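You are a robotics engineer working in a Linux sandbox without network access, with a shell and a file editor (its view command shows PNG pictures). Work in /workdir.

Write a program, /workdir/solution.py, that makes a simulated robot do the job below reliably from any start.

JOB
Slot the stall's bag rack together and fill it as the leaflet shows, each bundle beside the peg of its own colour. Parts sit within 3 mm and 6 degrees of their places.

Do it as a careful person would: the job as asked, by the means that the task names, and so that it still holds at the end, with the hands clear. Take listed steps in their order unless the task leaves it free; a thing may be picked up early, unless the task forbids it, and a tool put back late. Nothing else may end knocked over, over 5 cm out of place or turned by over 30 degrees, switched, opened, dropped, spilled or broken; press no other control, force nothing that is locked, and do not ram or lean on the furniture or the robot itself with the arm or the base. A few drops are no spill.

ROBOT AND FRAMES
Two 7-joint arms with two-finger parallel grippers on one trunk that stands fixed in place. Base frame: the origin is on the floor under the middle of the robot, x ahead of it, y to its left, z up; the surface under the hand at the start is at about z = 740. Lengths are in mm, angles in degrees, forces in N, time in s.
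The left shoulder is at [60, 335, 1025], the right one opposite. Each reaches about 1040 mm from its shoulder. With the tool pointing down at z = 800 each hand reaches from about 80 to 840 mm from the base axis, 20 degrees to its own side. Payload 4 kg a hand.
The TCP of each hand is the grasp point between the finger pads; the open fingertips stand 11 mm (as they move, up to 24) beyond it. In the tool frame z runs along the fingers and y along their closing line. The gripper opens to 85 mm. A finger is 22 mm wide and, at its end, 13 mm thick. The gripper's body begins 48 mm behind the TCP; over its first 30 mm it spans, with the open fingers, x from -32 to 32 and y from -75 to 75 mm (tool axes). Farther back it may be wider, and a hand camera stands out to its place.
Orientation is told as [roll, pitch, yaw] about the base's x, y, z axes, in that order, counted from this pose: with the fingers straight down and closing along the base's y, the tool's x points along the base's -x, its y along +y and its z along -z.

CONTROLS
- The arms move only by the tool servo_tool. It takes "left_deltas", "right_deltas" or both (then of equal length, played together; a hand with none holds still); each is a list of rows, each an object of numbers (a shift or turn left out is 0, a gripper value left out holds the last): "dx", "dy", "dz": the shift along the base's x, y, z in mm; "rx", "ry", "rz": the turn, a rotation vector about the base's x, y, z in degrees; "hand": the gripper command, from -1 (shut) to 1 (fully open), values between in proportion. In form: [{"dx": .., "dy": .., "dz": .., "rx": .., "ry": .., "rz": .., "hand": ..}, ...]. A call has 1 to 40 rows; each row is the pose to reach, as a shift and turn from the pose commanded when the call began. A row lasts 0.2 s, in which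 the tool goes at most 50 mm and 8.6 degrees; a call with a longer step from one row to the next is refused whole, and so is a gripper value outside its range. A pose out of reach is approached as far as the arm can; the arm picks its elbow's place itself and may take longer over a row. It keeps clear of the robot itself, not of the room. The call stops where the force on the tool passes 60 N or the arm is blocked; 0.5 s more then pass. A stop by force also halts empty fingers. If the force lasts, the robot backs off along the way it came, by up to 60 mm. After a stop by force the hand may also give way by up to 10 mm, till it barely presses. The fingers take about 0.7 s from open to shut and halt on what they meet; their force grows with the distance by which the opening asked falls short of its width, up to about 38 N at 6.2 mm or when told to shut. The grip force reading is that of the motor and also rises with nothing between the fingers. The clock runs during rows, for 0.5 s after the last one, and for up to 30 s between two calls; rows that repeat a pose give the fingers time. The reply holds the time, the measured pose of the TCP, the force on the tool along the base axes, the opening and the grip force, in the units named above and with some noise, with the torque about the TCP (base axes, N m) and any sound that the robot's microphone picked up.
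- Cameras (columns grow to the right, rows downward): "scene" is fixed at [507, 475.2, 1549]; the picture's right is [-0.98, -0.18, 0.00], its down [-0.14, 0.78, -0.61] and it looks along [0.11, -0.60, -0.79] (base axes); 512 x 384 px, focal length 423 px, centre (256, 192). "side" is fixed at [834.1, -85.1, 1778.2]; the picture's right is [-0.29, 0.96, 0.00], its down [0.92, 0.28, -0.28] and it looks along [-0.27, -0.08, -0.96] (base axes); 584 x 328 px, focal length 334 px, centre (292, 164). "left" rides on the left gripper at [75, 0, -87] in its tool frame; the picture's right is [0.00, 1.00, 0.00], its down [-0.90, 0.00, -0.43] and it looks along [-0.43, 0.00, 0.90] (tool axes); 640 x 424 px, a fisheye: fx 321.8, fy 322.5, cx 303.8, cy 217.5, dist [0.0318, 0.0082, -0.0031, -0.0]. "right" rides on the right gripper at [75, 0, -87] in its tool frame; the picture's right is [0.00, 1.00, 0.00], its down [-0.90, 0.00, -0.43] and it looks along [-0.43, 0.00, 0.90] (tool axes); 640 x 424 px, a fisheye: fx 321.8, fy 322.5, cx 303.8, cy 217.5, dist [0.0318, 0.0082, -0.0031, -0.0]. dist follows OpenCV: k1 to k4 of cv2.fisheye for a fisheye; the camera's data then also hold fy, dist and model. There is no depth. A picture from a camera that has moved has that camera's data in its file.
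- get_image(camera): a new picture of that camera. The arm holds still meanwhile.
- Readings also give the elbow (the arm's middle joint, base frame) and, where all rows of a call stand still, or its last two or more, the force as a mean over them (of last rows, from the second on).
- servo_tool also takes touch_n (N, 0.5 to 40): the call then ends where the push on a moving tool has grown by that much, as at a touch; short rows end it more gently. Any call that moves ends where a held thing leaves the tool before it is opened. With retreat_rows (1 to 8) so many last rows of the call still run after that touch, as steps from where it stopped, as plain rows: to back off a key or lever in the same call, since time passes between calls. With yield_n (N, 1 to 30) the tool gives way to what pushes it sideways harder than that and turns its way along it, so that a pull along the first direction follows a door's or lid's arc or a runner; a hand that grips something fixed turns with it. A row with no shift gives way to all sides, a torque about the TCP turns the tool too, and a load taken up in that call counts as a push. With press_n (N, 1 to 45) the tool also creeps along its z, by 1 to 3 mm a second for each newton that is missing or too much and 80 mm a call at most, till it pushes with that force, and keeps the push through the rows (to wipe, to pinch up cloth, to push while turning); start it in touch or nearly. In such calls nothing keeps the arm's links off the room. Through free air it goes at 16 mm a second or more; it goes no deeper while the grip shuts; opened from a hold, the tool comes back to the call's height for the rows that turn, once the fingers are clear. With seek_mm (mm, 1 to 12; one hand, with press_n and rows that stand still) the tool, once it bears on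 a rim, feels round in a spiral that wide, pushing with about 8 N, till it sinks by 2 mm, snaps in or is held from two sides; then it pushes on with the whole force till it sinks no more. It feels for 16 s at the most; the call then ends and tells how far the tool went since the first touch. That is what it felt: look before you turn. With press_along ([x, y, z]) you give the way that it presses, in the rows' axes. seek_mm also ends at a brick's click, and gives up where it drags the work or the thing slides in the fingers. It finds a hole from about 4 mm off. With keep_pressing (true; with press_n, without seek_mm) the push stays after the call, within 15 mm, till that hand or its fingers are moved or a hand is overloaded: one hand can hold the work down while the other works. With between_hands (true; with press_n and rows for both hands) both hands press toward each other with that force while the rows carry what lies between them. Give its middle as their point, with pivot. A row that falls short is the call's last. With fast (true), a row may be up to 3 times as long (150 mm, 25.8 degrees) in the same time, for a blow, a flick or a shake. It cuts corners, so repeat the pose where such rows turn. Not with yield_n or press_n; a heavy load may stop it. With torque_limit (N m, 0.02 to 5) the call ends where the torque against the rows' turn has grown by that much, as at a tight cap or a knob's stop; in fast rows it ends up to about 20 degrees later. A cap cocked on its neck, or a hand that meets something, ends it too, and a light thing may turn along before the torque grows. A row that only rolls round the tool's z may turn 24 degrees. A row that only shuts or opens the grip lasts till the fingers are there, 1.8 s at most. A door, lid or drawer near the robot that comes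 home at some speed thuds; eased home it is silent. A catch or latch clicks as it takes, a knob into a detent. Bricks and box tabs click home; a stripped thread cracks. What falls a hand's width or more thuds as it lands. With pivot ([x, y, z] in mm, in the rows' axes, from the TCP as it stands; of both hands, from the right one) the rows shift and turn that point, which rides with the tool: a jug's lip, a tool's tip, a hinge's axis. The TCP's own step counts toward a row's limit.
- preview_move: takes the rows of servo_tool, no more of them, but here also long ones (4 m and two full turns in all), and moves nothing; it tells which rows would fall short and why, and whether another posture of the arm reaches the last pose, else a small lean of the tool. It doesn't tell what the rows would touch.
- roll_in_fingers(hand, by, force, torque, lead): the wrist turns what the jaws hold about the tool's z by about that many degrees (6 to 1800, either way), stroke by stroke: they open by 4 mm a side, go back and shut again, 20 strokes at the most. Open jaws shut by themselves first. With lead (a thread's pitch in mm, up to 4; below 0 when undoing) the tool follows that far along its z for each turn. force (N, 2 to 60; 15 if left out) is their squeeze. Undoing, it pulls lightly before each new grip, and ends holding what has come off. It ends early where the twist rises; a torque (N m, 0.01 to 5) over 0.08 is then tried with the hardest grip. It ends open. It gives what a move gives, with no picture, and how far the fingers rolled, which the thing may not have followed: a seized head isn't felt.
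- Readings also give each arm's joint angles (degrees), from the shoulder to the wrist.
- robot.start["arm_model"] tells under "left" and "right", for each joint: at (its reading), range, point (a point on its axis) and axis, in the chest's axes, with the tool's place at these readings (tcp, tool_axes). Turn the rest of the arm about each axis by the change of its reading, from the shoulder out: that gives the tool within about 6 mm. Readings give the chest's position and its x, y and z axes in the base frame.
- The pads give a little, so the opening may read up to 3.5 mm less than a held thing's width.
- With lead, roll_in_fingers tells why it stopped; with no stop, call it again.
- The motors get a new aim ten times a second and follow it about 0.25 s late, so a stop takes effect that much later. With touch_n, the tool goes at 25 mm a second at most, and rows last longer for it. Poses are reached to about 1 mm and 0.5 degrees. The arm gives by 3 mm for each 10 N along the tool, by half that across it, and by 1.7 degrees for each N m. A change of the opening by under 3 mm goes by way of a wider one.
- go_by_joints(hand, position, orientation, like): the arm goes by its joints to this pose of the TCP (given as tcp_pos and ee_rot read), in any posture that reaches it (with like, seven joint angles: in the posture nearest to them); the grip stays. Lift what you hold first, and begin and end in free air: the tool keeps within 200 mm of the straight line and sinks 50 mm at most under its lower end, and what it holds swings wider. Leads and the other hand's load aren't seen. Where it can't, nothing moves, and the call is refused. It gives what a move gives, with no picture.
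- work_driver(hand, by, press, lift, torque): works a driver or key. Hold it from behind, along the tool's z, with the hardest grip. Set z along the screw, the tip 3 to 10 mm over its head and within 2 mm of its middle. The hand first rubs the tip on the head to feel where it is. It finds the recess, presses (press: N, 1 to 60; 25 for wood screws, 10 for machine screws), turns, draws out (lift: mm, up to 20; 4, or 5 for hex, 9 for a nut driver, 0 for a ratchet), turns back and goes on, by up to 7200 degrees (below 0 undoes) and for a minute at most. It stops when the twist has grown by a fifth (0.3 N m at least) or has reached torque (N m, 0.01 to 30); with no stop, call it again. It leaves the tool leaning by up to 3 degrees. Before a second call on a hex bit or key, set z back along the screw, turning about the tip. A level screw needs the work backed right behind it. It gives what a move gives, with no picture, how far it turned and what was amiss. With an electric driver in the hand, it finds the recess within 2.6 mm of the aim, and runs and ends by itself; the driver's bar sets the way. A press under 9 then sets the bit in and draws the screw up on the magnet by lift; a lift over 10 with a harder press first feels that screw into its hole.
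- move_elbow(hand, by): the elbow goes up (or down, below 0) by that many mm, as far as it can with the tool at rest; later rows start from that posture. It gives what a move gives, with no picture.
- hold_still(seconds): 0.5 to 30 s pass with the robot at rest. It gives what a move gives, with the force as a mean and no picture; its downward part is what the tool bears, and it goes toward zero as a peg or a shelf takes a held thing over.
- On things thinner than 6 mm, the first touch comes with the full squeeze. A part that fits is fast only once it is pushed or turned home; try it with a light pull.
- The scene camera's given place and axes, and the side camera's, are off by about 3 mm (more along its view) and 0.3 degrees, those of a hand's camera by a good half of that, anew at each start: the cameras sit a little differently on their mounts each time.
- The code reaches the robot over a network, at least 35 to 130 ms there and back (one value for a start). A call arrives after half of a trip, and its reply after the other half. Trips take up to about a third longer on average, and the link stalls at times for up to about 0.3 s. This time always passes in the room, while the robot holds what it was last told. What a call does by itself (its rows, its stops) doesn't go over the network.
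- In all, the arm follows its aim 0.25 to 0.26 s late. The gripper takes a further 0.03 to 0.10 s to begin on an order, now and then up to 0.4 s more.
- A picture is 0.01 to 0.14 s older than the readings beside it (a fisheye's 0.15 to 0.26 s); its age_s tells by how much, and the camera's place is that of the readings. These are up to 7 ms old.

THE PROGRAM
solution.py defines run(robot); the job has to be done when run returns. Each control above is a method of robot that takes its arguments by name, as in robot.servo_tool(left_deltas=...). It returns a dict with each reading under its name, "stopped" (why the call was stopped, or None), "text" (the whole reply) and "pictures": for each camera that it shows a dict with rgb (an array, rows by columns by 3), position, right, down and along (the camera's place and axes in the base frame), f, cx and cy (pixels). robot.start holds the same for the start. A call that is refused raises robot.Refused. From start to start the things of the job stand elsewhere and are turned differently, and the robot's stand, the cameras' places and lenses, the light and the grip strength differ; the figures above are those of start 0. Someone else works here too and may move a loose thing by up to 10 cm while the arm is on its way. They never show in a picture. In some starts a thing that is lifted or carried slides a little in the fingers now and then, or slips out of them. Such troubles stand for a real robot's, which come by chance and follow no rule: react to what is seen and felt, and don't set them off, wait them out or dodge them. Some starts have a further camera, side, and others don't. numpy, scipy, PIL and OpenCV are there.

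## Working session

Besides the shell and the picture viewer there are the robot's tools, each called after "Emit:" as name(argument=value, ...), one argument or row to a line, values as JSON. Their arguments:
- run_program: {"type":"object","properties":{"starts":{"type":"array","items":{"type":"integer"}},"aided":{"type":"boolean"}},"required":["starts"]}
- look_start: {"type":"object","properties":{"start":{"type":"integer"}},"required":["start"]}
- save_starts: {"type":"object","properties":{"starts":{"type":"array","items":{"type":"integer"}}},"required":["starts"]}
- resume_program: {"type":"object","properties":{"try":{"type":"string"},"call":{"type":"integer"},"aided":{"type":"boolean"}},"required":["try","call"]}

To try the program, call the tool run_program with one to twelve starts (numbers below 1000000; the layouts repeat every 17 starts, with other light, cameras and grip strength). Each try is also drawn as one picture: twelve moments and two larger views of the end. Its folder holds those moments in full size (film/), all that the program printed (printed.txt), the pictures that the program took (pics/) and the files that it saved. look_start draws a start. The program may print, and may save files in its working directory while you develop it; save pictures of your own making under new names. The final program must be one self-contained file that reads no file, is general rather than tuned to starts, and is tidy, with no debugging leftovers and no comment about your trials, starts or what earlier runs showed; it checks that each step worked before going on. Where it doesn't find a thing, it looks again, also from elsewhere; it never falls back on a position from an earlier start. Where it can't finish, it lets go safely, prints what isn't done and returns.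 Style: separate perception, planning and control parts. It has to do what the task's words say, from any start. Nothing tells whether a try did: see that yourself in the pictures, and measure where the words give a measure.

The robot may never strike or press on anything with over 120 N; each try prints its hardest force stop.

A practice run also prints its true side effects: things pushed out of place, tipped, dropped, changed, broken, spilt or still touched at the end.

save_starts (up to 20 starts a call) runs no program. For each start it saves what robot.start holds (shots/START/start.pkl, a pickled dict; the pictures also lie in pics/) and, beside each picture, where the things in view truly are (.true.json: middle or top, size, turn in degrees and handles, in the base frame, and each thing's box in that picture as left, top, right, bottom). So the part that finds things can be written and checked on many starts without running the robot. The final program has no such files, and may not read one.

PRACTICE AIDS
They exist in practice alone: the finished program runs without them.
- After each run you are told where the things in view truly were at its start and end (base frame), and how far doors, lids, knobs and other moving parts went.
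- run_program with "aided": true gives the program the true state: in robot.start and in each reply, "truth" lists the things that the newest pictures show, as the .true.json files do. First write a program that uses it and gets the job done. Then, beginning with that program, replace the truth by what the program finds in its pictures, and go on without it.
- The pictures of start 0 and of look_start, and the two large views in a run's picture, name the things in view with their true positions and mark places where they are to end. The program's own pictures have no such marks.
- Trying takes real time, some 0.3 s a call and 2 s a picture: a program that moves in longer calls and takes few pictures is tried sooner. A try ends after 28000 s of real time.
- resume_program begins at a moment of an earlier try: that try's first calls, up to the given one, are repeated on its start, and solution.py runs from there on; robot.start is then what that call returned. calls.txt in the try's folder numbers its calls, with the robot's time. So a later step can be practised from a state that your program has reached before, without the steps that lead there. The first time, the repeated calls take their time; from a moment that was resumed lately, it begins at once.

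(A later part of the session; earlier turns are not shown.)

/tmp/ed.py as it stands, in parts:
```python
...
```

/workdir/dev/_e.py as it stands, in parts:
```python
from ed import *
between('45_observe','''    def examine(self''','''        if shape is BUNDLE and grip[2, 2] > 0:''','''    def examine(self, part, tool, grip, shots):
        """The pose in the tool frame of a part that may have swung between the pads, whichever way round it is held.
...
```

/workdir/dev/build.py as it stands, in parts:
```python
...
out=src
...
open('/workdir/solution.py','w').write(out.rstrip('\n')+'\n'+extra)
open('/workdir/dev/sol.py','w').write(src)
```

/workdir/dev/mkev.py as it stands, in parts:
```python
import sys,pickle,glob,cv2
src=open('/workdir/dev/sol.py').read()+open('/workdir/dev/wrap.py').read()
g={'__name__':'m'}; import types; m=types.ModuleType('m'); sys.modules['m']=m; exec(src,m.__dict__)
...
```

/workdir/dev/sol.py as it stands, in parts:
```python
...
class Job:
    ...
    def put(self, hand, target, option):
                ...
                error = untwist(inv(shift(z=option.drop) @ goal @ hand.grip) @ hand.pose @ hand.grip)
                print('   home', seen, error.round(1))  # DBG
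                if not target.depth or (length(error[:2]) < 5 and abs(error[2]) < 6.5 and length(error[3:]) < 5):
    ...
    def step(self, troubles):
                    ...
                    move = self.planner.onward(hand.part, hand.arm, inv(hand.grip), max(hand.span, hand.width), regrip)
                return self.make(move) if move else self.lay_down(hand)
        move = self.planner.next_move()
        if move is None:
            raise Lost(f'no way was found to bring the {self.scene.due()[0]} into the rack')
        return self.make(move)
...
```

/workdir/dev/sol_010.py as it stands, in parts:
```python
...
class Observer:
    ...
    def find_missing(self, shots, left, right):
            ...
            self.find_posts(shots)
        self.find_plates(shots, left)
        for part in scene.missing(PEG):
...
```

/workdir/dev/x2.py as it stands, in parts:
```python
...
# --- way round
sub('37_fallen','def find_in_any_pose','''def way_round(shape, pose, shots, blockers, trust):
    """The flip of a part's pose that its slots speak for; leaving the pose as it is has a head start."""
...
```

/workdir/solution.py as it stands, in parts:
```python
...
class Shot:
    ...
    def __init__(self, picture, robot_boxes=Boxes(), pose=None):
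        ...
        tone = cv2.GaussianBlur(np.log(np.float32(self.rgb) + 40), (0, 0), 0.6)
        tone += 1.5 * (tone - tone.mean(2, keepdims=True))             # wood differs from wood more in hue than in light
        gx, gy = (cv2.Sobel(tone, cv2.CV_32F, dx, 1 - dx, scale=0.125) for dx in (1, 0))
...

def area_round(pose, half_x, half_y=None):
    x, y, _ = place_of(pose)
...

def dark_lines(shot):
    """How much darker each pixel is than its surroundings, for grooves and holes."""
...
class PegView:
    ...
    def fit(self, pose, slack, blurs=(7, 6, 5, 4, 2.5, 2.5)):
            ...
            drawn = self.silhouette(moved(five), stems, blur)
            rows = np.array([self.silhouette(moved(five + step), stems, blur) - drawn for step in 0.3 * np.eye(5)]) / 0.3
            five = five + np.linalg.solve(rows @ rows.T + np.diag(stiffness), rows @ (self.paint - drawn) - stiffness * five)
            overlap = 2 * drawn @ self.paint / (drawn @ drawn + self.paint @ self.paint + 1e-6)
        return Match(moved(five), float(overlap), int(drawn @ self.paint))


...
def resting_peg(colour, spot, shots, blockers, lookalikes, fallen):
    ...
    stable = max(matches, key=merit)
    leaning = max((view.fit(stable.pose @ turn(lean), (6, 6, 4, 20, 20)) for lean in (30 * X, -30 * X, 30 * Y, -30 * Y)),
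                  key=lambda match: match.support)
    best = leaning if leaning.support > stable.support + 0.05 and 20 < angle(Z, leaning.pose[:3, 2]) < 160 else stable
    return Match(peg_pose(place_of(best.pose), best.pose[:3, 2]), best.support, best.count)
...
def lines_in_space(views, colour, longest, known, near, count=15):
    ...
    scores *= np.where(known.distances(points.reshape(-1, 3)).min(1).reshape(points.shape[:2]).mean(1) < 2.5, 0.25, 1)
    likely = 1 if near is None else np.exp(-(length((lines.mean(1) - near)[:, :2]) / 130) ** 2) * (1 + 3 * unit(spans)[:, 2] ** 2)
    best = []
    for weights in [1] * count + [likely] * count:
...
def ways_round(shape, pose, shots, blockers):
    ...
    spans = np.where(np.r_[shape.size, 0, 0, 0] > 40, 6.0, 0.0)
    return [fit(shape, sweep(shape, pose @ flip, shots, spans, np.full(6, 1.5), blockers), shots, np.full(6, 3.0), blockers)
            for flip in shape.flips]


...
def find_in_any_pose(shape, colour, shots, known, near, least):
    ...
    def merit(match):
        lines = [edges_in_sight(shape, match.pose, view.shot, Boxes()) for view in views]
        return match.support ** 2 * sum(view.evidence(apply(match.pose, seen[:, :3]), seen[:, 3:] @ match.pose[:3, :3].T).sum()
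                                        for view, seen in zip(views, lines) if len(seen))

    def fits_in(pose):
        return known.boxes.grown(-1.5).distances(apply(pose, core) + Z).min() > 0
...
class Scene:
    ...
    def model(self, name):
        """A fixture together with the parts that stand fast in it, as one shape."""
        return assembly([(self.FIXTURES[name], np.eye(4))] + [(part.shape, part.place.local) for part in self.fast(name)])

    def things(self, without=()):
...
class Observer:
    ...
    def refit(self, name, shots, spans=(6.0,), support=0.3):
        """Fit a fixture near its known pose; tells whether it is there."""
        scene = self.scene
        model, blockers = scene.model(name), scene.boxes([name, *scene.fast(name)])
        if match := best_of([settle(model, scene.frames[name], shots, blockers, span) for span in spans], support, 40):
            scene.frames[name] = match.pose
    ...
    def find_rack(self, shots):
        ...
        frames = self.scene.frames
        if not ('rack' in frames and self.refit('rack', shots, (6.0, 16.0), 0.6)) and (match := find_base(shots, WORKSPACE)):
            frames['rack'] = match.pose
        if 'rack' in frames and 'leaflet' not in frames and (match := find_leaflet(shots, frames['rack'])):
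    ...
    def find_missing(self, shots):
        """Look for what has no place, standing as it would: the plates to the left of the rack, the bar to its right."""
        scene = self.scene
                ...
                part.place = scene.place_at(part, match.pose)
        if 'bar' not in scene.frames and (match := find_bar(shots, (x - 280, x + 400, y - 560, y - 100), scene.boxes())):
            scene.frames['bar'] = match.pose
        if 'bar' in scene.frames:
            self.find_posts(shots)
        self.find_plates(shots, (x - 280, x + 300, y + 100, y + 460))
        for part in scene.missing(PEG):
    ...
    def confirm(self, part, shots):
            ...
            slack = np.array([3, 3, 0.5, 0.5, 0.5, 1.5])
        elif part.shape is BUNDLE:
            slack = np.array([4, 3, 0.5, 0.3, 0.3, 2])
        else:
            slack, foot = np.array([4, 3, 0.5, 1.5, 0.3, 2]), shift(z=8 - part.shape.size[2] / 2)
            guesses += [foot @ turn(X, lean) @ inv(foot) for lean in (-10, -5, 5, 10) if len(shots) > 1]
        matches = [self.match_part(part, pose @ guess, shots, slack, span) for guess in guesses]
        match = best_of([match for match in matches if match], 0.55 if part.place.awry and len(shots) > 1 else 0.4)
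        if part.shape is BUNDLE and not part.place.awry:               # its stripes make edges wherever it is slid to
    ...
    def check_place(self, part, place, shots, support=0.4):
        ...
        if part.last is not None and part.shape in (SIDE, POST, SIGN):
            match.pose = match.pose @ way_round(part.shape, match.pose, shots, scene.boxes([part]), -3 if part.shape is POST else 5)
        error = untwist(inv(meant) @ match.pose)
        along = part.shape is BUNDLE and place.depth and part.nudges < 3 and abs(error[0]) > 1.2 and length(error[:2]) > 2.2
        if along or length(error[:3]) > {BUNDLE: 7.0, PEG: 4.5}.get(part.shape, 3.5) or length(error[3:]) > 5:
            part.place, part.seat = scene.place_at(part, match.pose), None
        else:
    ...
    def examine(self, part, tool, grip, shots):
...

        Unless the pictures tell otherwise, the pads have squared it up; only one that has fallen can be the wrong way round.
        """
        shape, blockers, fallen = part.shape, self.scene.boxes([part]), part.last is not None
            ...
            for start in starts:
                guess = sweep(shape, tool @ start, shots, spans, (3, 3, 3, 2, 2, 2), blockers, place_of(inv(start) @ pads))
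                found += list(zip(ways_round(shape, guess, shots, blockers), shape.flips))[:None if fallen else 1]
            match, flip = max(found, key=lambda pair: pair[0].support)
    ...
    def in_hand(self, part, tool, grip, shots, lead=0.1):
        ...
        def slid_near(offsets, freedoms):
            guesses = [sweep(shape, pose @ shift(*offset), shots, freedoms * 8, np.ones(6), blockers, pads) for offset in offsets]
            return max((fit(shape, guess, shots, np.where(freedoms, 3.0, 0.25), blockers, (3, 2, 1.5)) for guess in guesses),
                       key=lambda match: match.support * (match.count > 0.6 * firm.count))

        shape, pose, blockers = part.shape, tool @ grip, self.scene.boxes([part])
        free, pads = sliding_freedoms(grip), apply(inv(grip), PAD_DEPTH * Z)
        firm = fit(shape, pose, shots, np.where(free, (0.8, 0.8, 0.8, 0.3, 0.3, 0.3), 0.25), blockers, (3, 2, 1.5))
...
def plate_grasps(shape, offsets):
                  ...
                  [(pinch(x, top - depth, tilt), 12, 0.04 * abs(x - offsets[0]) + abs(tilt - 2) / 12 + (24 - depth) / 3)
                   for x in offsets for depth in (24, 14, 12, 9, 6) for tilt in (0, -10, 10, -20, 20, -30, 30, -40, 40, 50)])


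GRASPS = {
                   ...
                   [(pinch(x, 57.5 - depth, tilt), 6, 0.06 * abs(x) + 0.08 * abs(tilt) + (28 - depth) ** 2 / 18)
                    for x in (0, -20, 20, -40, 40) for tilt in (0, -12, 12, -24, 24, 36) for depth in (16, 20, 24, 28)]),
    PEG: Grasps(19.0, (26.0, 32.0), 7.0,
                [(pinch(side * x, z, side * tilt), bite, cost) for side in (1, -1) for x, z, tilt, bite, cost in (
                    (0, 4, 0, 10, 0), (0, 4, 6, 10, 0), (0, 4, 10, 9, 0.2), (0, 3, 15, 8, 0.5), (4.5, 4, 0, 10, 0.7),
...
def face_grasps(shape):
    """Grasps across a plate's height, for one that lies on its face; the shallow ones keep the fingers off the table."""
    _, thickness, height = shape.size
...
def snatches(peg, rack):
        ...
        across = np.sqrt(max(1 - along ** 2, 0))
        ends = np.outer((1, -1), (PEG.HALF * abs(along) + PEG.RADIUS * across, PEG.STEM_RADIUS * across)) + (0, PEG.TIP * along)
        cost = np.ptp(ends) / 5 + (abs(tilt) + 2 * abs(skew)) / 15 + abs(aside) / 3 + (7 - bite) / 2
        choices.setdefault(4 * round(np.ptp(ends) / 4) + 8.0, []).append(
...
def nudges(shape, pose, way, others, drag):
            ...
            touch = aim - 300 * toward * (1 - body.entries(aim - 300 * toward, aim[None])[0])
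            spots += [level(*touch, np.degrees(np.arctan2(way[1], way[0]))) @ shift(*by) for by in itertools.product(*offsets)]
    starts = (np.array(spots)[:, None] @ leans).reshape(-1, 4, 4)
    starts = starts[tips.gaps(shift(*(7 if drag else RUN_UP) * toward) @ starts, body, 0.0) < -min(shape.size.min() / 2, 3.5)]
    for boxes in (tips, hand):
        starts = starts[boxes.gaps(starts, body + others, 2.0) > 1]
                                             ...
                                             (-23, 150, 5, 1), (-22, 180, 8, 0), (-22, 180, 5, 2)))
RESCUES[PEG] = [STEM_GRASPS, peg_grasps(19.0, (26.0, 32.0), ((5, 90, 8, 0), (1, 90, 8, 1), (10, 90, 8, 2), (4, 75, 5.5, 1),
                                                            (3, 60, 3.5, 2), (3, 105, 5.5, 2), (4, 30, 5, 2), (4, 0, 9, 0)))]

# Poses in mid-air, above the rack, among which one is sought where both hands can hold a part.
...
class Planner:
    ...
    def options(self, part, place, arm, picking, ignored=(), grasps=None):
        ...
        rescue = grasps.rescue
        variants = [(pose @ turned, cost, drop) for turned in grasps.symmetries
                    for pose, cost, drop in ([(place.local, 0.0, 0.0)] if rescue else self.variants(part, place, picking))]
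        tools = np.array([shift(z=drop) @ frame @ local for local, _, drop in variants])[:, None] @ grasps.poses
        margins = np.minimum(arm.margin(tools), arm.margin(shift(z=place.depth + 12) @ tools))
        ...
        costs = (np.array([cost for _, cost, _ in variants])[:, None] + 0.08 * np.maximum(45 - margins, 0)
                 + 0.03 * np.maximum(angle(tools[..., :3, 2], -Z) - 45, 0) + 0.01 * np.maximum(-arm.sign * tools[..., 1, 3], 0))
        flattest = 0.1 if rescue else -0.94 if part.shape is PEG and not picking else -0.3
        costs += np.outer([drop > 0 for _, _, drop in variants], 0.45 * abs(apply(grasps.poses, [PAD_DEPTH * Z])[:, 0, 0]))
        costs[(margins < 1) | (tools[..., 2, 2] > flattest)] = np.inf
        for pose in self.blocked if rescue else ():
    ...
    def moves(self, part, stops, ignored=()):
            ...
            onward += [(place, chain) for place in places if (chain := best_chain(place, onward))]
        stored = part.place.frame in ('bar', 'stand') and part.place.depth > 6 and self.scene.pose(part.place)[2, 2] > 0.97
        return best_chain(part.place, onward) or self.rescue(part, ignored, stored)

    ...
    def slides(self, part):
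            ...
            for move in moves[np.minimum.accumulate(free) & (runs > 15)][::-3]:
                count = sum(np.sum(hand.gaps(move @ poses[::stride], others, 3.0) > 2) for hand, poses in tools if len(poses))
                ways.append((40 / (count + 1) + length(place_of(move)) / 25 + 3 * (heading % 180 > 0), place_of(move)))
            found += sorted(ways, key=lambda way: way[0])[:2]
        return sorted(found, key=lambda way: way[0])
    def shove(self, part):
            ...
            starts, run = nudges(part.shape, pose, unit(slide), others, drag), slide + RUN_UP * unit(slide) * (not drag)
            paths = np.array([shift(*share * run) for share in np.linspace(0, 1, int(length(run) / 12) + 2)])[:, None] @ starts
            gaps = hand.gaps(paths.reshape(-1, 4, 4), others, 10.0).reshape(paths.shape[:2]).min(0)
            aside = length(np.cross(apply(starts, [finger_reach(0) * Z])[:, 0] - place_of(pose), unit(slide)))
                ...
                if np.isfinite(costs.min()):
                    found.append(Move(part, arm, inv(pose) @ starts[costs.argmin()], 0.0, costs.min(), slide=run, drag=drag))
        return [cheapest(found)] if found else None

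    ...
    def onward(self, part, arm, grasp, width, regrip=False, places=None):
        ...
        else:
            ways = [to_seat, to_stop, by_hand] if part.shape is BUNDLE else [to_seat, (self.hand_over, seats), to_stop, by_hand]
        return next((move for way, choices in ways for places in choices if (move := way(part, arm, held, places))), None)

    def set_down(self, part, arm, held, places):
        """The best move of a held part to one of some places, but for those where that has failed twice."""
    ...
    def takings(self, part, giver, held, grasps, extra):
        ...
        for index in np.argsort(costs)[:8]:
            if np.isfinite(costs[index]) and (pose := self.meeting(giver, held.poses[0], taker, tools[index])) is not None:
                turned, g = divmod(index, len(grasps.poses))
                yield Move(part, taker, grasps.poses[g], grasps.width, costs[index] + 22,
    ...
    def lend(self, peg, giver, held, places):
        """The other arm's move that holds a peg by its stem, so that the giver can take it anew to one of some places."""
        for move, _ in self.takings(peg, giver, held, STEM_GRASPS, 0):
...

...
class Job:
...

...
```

```bash
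cd /workdir/dev; cp ../solution.py /tmp/before.py; cat > /tmp/e2.py <<'E'
import sys; sys.path.insert(0,'/workdir/dev')
from ed import *
between('35_find','def area_round','def dark_lines','')
sub('70_job',"goal, seen = self.sight(hand, target, option, watched)","goal = self.sight(hand, target, option, watched)")
sub('70_job',"print('   home', seen, error","print('   home', error")
sub('70_job',"""returns the tool's pose with the part in it, and whether it was seen.\"\"\"""","""returns the tool's pose with the part in it.\"\"\"""")
sub('70_job',"@ option.local @ inv(hand.grip), grip is not None","@ option.local @ inv(hand.grip)")
sub('70_job',"before, (goal, _) = goal, self.sight(","before, goal = goal, self.sight(")
sub('30_vision',"keepdims=True))             # wood differs from wood more in hue than in light","keepdims=True))             # woods differ more in hue than in light")
sub('35_find',"""            rows = np.array([self.silhouette(moved(five + step), stems, blur) - drawn for step in 0.3 * np.eye(5)]) / 0.3
            five = five + np.linalg.solve(rows @ rows.T + np.diag(stiffness), rows @ (self.paint - drawn) - stiffness * five)
""","""            rows = np.array([self.silhouette(moved(five + step), stems, blur) - drawn
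                             for step in 0.3 * np.eye(5)]) / 0.3
            five = five + np.linalg.solve(rows @ rows.T + np.diag(stiffness),
                                          rows @ (self.paint - drawn) - stiffness * five)
""")
sub('35_find',"""    leaning = max((view.fit(stable.pose @ turn(lean), (6, 6, 4, 20, 20)) for lean in (30 * X, -30 * X, 30 * Y, -30 * Y)),
                  key=lambda match: match.support)
""","""    leaning = max((view.fit(stable.pose @ turn(lean), (6, 6, 4, 20, 20))
                   for lean in (30 * X, -30 * X, 30 * Y, -30 * Y)), key=lambda match: match.support)
""")
sub('37_fallen',"""    likely = 1 if near is None else np.exp(-(length((lines.mean(1) - near)[:, :2]) / 130) ** 2) * (1 + 3 * unit(spans)[:, 2] ** 2)
""","""    steep = 1 + 3 * unit(spans)[:, 2] ** 2
    likely = 1 if near is None else np.exp(-(length((lines.mean(1) - near)[:, :2]) / 130) ** 2) * steep
""")
sub('37_fallen',"""    return [fit(shape, sweep(shape, pose @ flip, shots, spans, np.full(6, 1.5), blockers), shots, np.full(6, 3.0), blockers)
            for flip in shape.flips]
""","""    guesses = [sweep(shape, pose @ flip, shots, spans, np.full(6, 1.5), blockers) for flip in shape.flips]
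    return [fit(shape, guess, shots, np.full(6, 3.0), blockers) for guess in guesses]
""")
sub('37_fallen',"""        return match.support ** 2 * sum(view.evidence(apply(match.pose, seen[:, :3]), seen[:, 3:] @ match.pose[:3, :3].T).sum()
                                        for view, seen in zip(views, lines) if len(seen))
""","""        return match.support ** 2 * sum(
            view.evidence(apply(match.pose, seen[:, :3]), seen[:, 3:] @ match.pose[:3, :3].T).sum()
            for view, seen in zip(views, lines) if len(seen))
""")
sub('40_scene',"""        return assembly([(self.FIXTURES[name], np.eye(4))] + [(part.shape, part.place.local) for part in self.fast(name)])
""","""        members = [(part.shape, part.place.local) for part in self.fast(name)]
        return assembly([(self.FIXTURES[name], np.eye(4)), *members])
""")
sub('45_observe',"""        if not ('rack' in frames and self.refit('rack', shots, (6.0, 16.0), 0.6)) and (match := find_base(shots, WORKSPACE)):
""","""        in_place = 'rack' in frames and self.refit('rack', shots, (6.0, 16.0), 0.6)
        if not in_place and (match := find_base(shots, WORKSPACE)):
""")
sub('45_observe',"the plates to the left of the rack, the bar to its right.","the plates left of the rack, the bar to its right.")
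sub('45_observe',"""        if 'bar' not in scene.frames and (match := find_bar(shots, (x - 280, x + 400, y - 560, y - 100), scene.boxes())):
""","""        left, right = (x - 280, x + 300, y + 100, y + 460), (x - 280, x + 400, y - 560, y - 100)
        if 'bar' not in scene.frames and (match := find_bar(shots, right, scene.boxes())):
""")
sub('45_observe',"self.find_plates(shots, (x - 280, x + 300, y + 100, y + 460))","self.find_plates(shots, left)")
sub('45_observe',"""            match.pose = match.pose @ way_round(part.shape, match.pose, shots, scene.boxes([part]), -3 if part.shape is POST else 5)
""","""            trust = -3 if part.shape is POST else 5
            match.pose = match.pose @ way_round(part.shape, match.pose, shots, scene.boxes([part]), trust)
""")
sub('45_observe',"""        along = part.shape is BUNDLE and place.depth and part.nudges < 3 and abs(error[0]) > 1.2 and length(error[:2]) > 2.2
        if along or length(error[:3]) > {BUNDLE: 7.0, PEG: 4.5}.get(part.shape, 3.5) or length(error[3:]) > 5:
""","""        off_centre = (part.shape is BUNDLE and place.depth and part.nudges < 3
                      and abs(error[0]) > 1.2 and length(error[:2]) > 2.2)
        if off_centre or length(error[:3]) > {BUNDLE: 7.0, PEG: 4.5}.get(part.shape, 3.5) or length(error[3:]) > 5:
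""")
sub('45_observe',"""        Unless the pictures tell otherwise, the pads have squared it up; only one that has fallen can be the wrong way round.
""","""        Unless the pictures tell otherwise, the pads have squared it up. Only one that fell can be the wrong way round.
""")
sub('45_observe',"""                guess = sweep(shape, tool @ start, shots, spans, (3, 3, 3, 2, 2, 2), blockers, place_of(inv(start) @ pads))
""","""                pivot = place_of(inv(start) @ pads)
                guess = sweep(shape, tool @ start, shots, spans, (3, 3, 3, 2, 2, 2), blockers, pivot)
""")
sub('45_observe',"""            guesses = [sweep(shape, pose @ shift(*offset), shots, freedoms * 8, np.ones(6), blockers, pads) for offset in offsets]
            return max((fit(shape, guess, shots, np.where(freedoms, 3.0, 0.25), blockers, (3, 2, 1.5)) for guess in guesses),
                       key=lambda match: match.support * (match.count > 0.6 * firm.count))
""","""            guesses = [sweep(shape, pose @ shift(*offset), shots, freedoms * 8, np.ones(6), blockers, pads)
                       for offset in offsets]
            slack = np.where(freedoms, 3.0, 0.25)
            return max((fit(shape, guess, shots, slack, blockers, (3, 2, 1.5)) for guess in guesses),
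                       key=lambda match: match.support * (match.count > 0.6 * firm.count))
""")
P='55_plan'
sub(P,"""                   for x in offsets for depth in (24, 14, 12, 9, 6) for tilt in (0, -10, 10, -20, 20, -30, 30, -40, 40, 50)])
""","""                   for x in offsets for depth in (24, 14, 12, 9, 6)
                   for tilt in (0, -10, 10, -20, 20, -30, 30, -40, 40, 50)])
""")
sub(P,"""                    for x in (0, -20, 20, -40, 40) for tilt in (0, -12, 12, -24, 24, 36) for depth in (16, 20, 24, 28)]),
""","""                    for x in (0, -20, 20, -40, 40) for tilt in (0, -12, 12, -24, 24, 36)
                    for depth in (16, 20, 24, 28)]),
""")
sub(P,"Grasps across a plate's height, for one that lies on its face; the shallow ones keep the fingers off the table.","Grasps across the height of a plate that lies on its face; the shallow ones keep the fingers off the table.")
sub(P,"""        ends = np.outer((1, -1), (PEG.HALF * abs(along) + PEG.RADIUS * across, PEG.STEM_RADIUS * across)) + (0, PEG.TIP * along)
""","""        head, stem = PEG.HALF * abs(along) + PEG.RADIUS * across, PEG.STEM_RADIUS * across
        ends = np.outer((1, -1), (head, stem)) + (0, PEG.TIP * along)
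""")
sub(P,"""            spots += [level(*touch, np.degrees(np.arctan2(way[1], way[0]))) @ shift(*by) for by in itertools.product(*offsets)]
""","""            heading = np.degrees(np.arctan2(way[1], way[0]))
            spots += [level(*touch, heading) @ shift(*by) for by in itertools.product(*offsets)]
""")
sub(P,"""    starts = starts[tips.gaps(shift(*(7 if drag else RUN_UP) * toward) @ starts, body, 0.0) < -min(shape.size.min() / 2, 3.5)]
""","""    pushed = shift(*(7 if drag else RUN_UP) * toward) @ starts
    starts = starts[tips.gaps(pushed, body, 0.0) < -min(shape.size.min() / 2, 3.5)]
""")
sub(P,"""RESCUES[PEG] = [STEM_GRASPS, peg_grasps(19.0, (26.0, 32.0), ((5, 90, 8, 0), (1, 90, 8, 1), (10, 90, 8, 2), (4, 75, 5.5, 1),
                                                            (3, 60, 3.5, 2), (3, 105, 5.5, 2), (4, 30, 5, 2), (4, 0, 9, 0)))]
""","""HEAD_GRASPS = peg_grasps(19.0, (26.0, 32.0), ((5, 90, 8, 0), (1, 90, 8, 1), (10, 90, 8, 2), (4, 75, 5.5, 1),
                                              (3, 60, 3.5, 2), (3, 105, 5.5, 2), (4, 30, 5, 2), (4, 0, 9, 0)))
RESCUES[PEG] = [STEM_GRASPS, HEAD_GRASPS]
""")
sub(P,"""        variants = [(pose @ turned, cost, drop) for turned in grasps.symmetries
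                    for pose, cost, drop in ([(place.local, 0.0, 0.0)] if rescue else self.variants(part, place, picking))]
""","""        variants = [(place.local, 0.0, 0.0)] if rescue else self.variants(part, place, picking)
        variants = [(pose @ turned, cost, drop) for turned in grasps.symmetries for pose, cost, drop in variants]
""")
sub(P,"""                 + 0.03 * np.maximum(angle(tools[..., :3, 2], -Z) - 45, 0) + 0.01 * np.maximum(-arm.sign * tools[..., 1, 3], 0))
""","""                 + 0.03 * np.maximum(angle(tools[..., :3, 2], -Z) - 45, 0)
                 + 0.01 * np.maximum(-arm.sign * tools[..., 1, 3], 0))
""")
sub(P,"""        costs += np.outer([drop > 0 for _, _, drop in variants], 0.45 * abs(apply(grasps.poses, [PAD_DEPTH * Z])[:, 0, 0]))
""","""        off_middle = abs(apply(grasps.poses, [PAD_DEPTH * Z])[:, 0, 0])
        costs += np.outer([drop > 0 for _, _, drop in variants], 0.45 * off_middle)
""")
sub(P,"""        stored = part.place.frame in ('bar', 'stand') and part.place.depth > 6 and self.scene.pose(part.place)[2, 2] > 0.97
""","""        upright = self.scene.pose(part.place)[2, 2] > 0.97
        stored = part.place.frame in ('bar', 'stand') and part.place.depth > 6 and upright
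""")
sub(P,"""        scene = self.scene
        return RESCUES[part.shape] + (snatches(scene.pose(part.place), scene.frames['rack']) if part.shape is PEG else [])
""","""        if part.shape is not PEG:
            return RESCUES[part.shape]
        return RESCUES[PEG] + snatches(self.scene.pose(part.place), self.scene.frames['rack'])
""")
sub(P,"""                count = sum(np.sum(hand.gaps(move @ poses[::stride], others, 3.0) > 2) for hand, poses in tools if len(poses))
""","""                count = sum(np.sum(hand.gaps(move @ poses[::stride], others, 3.0) > 2)
                            for hand, poses in tools if len(poses))
""")
sub(P,"""            paths = np.array([shift(*share * run) for share in np.linspace(0, 1, int(length(run) / 12) + 2)])[:, None] @ starts
""","""            shares = np.linspace(0, 1, int(length(run) / 12) + 2)
            paths = np.array([shift(*share * run) for share in shares])[:, None] @ starts
""")
sub(P,"""                    found.append(Move(part, arm, inv(pose) @ starts[costs.argmin()], 0.0, costs.min(), slide=run, drag=drag))
""","""                    start = inv(pose) @ starts[costs.argmin()]
                    found.append(Move(part, arm, start, 0.0, costs.min(), slide=run, drag=drag))
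""")
sub(P,"""        else:
            ways = [to_seat, to_stop, by_hand] if part.shape is BUNDLE else [to_seat, (self.hand_over, seats), to_stop, by_hand]
        return next((move for way, choices in ways for places in choices if (move := way(part, arm, held, places))), None)
""","""        elif part.shape is BUNDLE:
            ways = [to_seat, to_stop, by_hand]
        else:
            ways = [to_seat, (self.hand_over, seats), to_stop, by_hand]
        moves = (way(part, arm, held, places) for way, choices in ways for places in choices)
        return next(filter(None, moves), None)
""")
sub(P,"""            if np.isfinite(costs[index]) and (pose := self.meeting(giver, held.poses[0], taker, tools[index])) is not None:
""","""            pose = self.meeting(giver, held.poses[0], taker, tools[index]) if np.isfinite(costs[index]) else None
            if pose is not None:
""")
sub(P,"The other arm's move that holds a peg by its stem, so that the giver can take it anew to one of some places.","The other arm's move that holds a peg by its stem, for the giver to take it anew to one of some places.")
sub(P,"""        busy += [scene.FIXTURES[name].boxes.at(scene.frames[name]) for name in ('rack', 'stand') if name in scene.frames]
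""","""        busy += [scene.FIXTURES[name].boxes.at(scene.frames[name])
                 for name in ('rack', 'stand') if name in scene.frames]
""")
sub(P,"""        merits = np.minimum(np.minimum(room, things.distances(points).min(1)), 170) - 10 * strain(over(points, stances[0]))
""","""        room = np.minimum(room, things.distances(points).min(1))
        merits = np.minimum(room, 170) - 10 * strain(over(points, stances[0]))
""")
sub(P,"""        merits = np.tile(merits[best], len(stances)) - 10 * strain(poses) + 5 * np.minimum(body.gaps(poses, things, 25.0), 25)
""","""        merits = np.tile(merits[best], len(stances)) - 10 * strain(poses) + 5 * body.gaps(poses, things, 25.0)
""")
sub(P,"The moves that bring a part to one of the last stops, led by any that clear bundles or posts out of its way.","The moves that bring a part to one of the last stops, led by any that clear bundles or posts away.")
sub(P,"A part's open seats that nothing lies on; the farthest is to be filled first, so as not to hide the others.","A part's open seats that nothing lies on; the farthest is filled first, so as not to hide the others.")
sub(P,"""        own = insight(part.shape, pose, place_of(tool @ CAMERA_MOUNT), blockers, freedoms) + 0.05 * np.eye(freedoms.sum())
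""","""        own = insight(part.shape, pose, place_of(tool @ CAMERA_MOUNT), blockers, freedoms)
        own += 0.05 * np.eye(freedoms.sum())
""")
J='70_job'
sub(J,"Send a hand aside; it goes by its joints if it finds no plain way, or if it is empty and its shoulder wound up.","Send a hand aside: by its joints if it finds no plain way, or if it is empty and its shoulder wound up.")
sub(J,"""        posts = self.planner.watchposts(watcher.arm, watcher.pose, hand.part, hand.pose @ hand.grip, hand.pose, hand.boxes())
""","""        held = hand.pose @ hand.grip
        posts = self.planner.watchposts(watcher.arm, watcher.pose, hand.part, held, hand.pose, hand.boxes())
""")
sub(J,"Lower the held part to a tool pose, feeling for the way in where it bears early; tells whether it got there.","Lower the held part to a tool pose, seeking the way in if it bears early; tells whether it got there.")
E
python3 /tmp/e2.py; python3 build.py; awk 'length>120{print FNR": "length": "$0}' ../solution.py; python3 /tmp/un.py; grep -n "print(" ../solution.py; grep -n "debug\|DBG" ../solution.py; python3 - <<'E'
s=open('/workdir/solution.py').read()
import re
print([s[m.start()-40:m.end()+30] for m in re.finditer(r'\n\n\n    ',s)], [s[m.start()-40:m.end()+30] for m in re.finditer(r'\n\n\n\n',s)])
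print([s[m.start()-40:m.end()+30] for m in re.finditer(r'[^\n]\n\n(def|class|# ===|@)',s)])
E
cat r4.py | head -60
```

```text
2873:                print('Setback:', setback)
2886:        print(f'Not done; not in the rack: {", ".join(left)}.' if left else 'Done: the rack is built and filled.')
[] [' @ poses[i])))\n    return np.array(rows)\n\n\n\ndef route(arm, start, goal, bo']
['=========================================\n\ndef segment(a, b, spacing=8.0):\n ', 'np.array(spans) - (0, 0, 0, 0, back, 0)))\n\n# =================================', '=========================================\n\ndef sample(image, pixels):\n    ""', '=========================================\n\n@dataclass(eq=False)\nclass Plac', '  return match and inv(tool) @ match.pose\n\n# =================================', '=========================================\n\nclass Arm:\n    """What one arm can ', '=========================================\n\ndef pinch(x, z, tilt=0.0, yaw=0.0', '=========================================\n\nclass Setback(Exception):\n    """A ', '=========================================\n\nclass Job:\n    HOVERS = (50.0, 16.0']
from fake import *
def layscene(s):
    L=pickle.load(open(f'lay{s}.pkl','rb')); sc=Scene()
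    sc.frames.update(rack=L['rack'],bar=L['bar'],leaflet=L['leaf'])
    P=np.array([place_of(p) for n,p in L['PL']]); sc.frames['stand']=level((P[:,0].max()+P[:,0].min())/2,np.median(P[:,1]),740,90)
    for n,shp in {'side':SIDE,'wall':WALL,'sign':SIGN}.items():
        for part,p in zip(sc.all(shp),[p for k,p in L['PL'] if k==n]): part.place=sc.place_at(part,p)
    for part,p in zip(sc.all(POST),L['posts']): part.place=sc.place_at(part,p)
    for part in sc.all(PEG): part.place=sc.place_at(part,L['pegs'][part.colour])
    for part in sc.all(BUNDLE): part.place=sc.place_at(part,L['B'][part.colour])
    sc.table=L['table']; return sc
if __name__=='__main__':
  for s in eval(sys.argv[1]):
    sc=layscene(s); job,rb=fakejob(sc); t0=time.time(); aw=[str(p) for p in sc.parts if p.place.awry]
    ok,out=play(job,rb,lambda:not sc.due(),45)
    print(s,ok,len(out),'t',round(rb.t),'cpu',round(time.time()-t0),aw); 
    for o in out:
        if len(sys.argv)>2 or 'rack' not in o and '> bar' not in o: print('     ',o[:140])
```

```bash
cd /workdir/dev; export OMP_NUM_THREADS=1; cat > build.py <<'E'
import glob,sys
src='\n\n\n'.join(open(f).read().strip('\n') for f in sorted(glob.glob('/workdir/src/*.py')))+'\n'
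extra=''.join(open(f).read() for f in sys.argv[1:])
out=src
if not extra:
    out=''.join(l for l in src.splitlines(True) if not l.rstrip().endswith('# DBG'))
    out=out.replace('return self.make(move)\n\n\n    def','return self.make(move)\n\n    def')
open('/workdir/solution.py','w').write(out+extra)
open('/workdir/dev/sol.py','w').write(src)
E
python3 build.py; cp ../solution.py /workdir/dev/clean_a.py; (timeout 500 python3 -u r4.py "[4,10]" > /tmp/r4.txt 2>&1 &) ; cat > /tmp/a5.py <<'E'
import sys; sys.path.insert(0,'/workdir/dev')
from rp import *
import collections
n=collections.Counter()
for ev in events('024_start150'):
    if ev.name in('find_fallen','locate_fallen','examine','find_missing','note') and n[ev.name]<3 or n[ev.name]<1 or ev.name=='examine' and 590<ev.i<700 or ev.name=='check_place' and n[ev.name]<6:
        n[ev.name]+=1
        sc,ob,args=ev.load(); kw={k:ev.unpack(v,sc) for k,v in ev.e['kw'].items()}
        sol.print=lambda *a,**k:None
        r=getattr(ob,ev.name)(*args,**kw)
        print(ev.i,ev.name,'ok', np.round(r[2,2],2) if ev.name=='examine' else '')
    if ev.name=='in_hand' and (564<ev.i<590 or 657<ev.i<680):
        sc,ob,args=ev.load(); part,tool,grip,shots=args; t=ev.truth(part,place_of(tool@grip))
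        print(ev.i,*[fmt(place_of(tool@ob.in_hand(*args,lead))-t['centre']) for lead in (0.1,0.03)])
E
timeout 550 python3 /tmp/a5.py; sleep 20; cat /tmp/r4.txt
```

```text
0 find_rack ok 
23 recheck ok 
23 find_missing ok 
26 confirm ok 
35 examine ok 0.26
40 in_hand ok 
49 examine ok 0.87
68 register ok 
80 check_place ok 
114 find_missing ok 
138 check_place ok 
150 examine ok -0.0
197 check_place ok 
229 find_missing ok 
229 tie ok 
229 locate_fallen ok 
242 find_fallen ok 
272 check_place ok 
296 check_place ok 
321 check_place ok 
565 [3.2 -1.6 9.4] [2.9 -1.6 -4.1]
572 [2.5 -0.3 11.5] [1.0 -0.1 0.0]
575 [2.0 -0.4 10.7] [2.0 -0.4 10.7]
582 [3.2 -1.2 9.1] [1.6 -0.9 -1.1]
585 [2.6 -0.2 8.6] [2.6 -0.2 8.6]
592 examine ok -1.0
658 [-3.9 0.3 1.6] [-3.3 0.3 -1.9]
665 [-3.2 0.4 -0.6] [-2.1 0.3 -0.2]
668 [-4.2 0.0 -0.9] [-4.2 0.0 -0.9]
675 [-3.9 0.3 -0.1] [1.1 0.2 -1.5]
678 [-4.1 0.6 -0.7] [-4.1 0.6 -0.7]
686 examine ok -1.0
1131 locate_fallen ok 
1143 find_fallen ok 
Traceback (most recent call last):
  File "/workdir/dev/r4.py", line 15, in <module>
    ok,out=play(job,rb,lambda:not sc.due(),45)
           ~~~~^^^^^^^^^^^^^^^^^^^^^^^^^^^^^^^
  File "/workdir/dev/fake.py", line 49, in play
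    try: job.step([])
         ~~~~~~~~^^^^
  File "/workdir/dev/sol.py", line 2882, in step
    return self.make(move)
           ~~~~~~~~~^^^^^^
  File "/workdir/dev/fake.py", line 47, in make
    out.append(md(sc,m)); M.append(m); rb.grab[m.arm.side]=m.width or 19*(m.slide is None); Job.make(job,m)
                                                                                            ~~~~~~~~^^^^^^^
  File "/workdir/dev/sol.py", line 2861, in make
    self.put(hand, move.target, move.put)
    ~~~~~~~~^^^^^^^^^^^^^^^^^^^^^^^^^^^^^
  File "/workdir/dev/sol.py", line 2775, in put
    self.align(hand, target, option, high, watched)
    ~~~~~~~~~~^^^^^^^^^^^^^^^^^^^^^^^^^^^^^^^^^^^^^
  File "/workdir/dev/sol.py", line 2737, in align
    before, goal = goal, self.sight(hand, target, option, watched)
                         ~~~~~~~~~~^^^^^^^^^^^^^^^^^^^^^^^^^^^^^^^
  File "/workdir/dev/sol.py", line 2727, in sight
    grip = self.observer.in_hand(hand.part, hand.pose, hand.grip, shots, lead)
TypeError: fakejob.<locals>.<lambda>() takes 4 positional arguments but 5 were given
```

```bash
cd /workdir/dev; export OMP_NUM_THREADS=1; sed -i 's/in_hand=lambda \([a-z,]*\):/in_hand=lambda \1,lead=0:/' fake.py; grep -n "in_hand" fake.py; (timeout 400 python3 -u r4.py "[4,12]" > /tmp/r4.txt 2>&1 &) ; timeout 400 python3 -u r4.py "[10,0]"; sleep 15; cat /tmp/r4.txt
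```

```text
33:    ob.confirm=lambda *a:True; ob.in_hand=lambda p,t,g,s,lead=0:g; ob.register=lambda n,s,h:s
10 True 26 t 931 cpu 158 []
      red bundle left w34 c0 pad[ 0  0 32] z[ 0.  0. -1.] y[0. 1. 0.] lean 0 o68 -> table[520. 470. 792.]
      orange bundle right w34 c0 pad[ 0  0 32] z[ 0.  0. -1.] y[0. 1. 0.] lean 0 o68 -> table[ 610. -420.  792.]
      red peg right w8 c7 pad[  3   0 -27] z[-0.9  0.   0.5] y[0. 1. 0.] lean 13 o26
      purple peg left w19 c52 pad[-2  0  1] z[ 1.  0. -0.] y[0. 1. 0.] lean 0 o26
      purple peg right w8 c66 pad[  0   0 -27] z[0. 0. 1.] y[0. 1. 0.] OFFER [ 520.   21. 1052.] z[-0.  -0.7 -0.7] take z[-0.   0.7 -0.7]
0 True 18 t 668 cpu 35 []
4 True 29 t 960 cpu 142 []
      red bundle right w34 c1 pad[ 0  0 32] z[ 0.  0. -1.] y[0. 1. 0.] lean 0 o46 -> table[ 730. -410.  792.]
      orange bundle left w34 c0 pad[ 0  0 32] z[ 0.  0. -1.] y[0. 1. 0.] lean 0 o68 -> table[580. 470. 792.]
      purple peg right w8 c10 pad[  2   0 -24] z[-1.  0. -0.] y[0. 1. 0.] lean 0 o26
      green peg right w0 c108 pad[-3  0 -4] z[ 1.  0. -0.] y[-0. -1. -0.] lean 0 o28
        SETBACK the green peg had to be laid down
      green peg right w8 c10 pad[  2   0 -24] z[-1.  0. -0.] y[0. 1. 0.] lean 0 o26
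      green bundle right w34 c14 pad[ 0 -1 32] z[ 0.  -0.4 -0.9] y[ 0.   0.9 -0.4] lean 21 o68
      green bundle right w34 c0 pad[ 0 -1 32] z[ 0.  -0.4 -0.9] y[ 0.   0.9 -0.4] -> table[ 580. -240.  792.]
```

```bash
cd /workdir; pkill -f r4.py; rm -rf /tmp/slots; python3 dev/build.py dev/wrap.py; cp -r src dev/src_bak11; df -h /workdir | tail -1
```

```text
/dev/vda        252G   13G   70G  15% /
```

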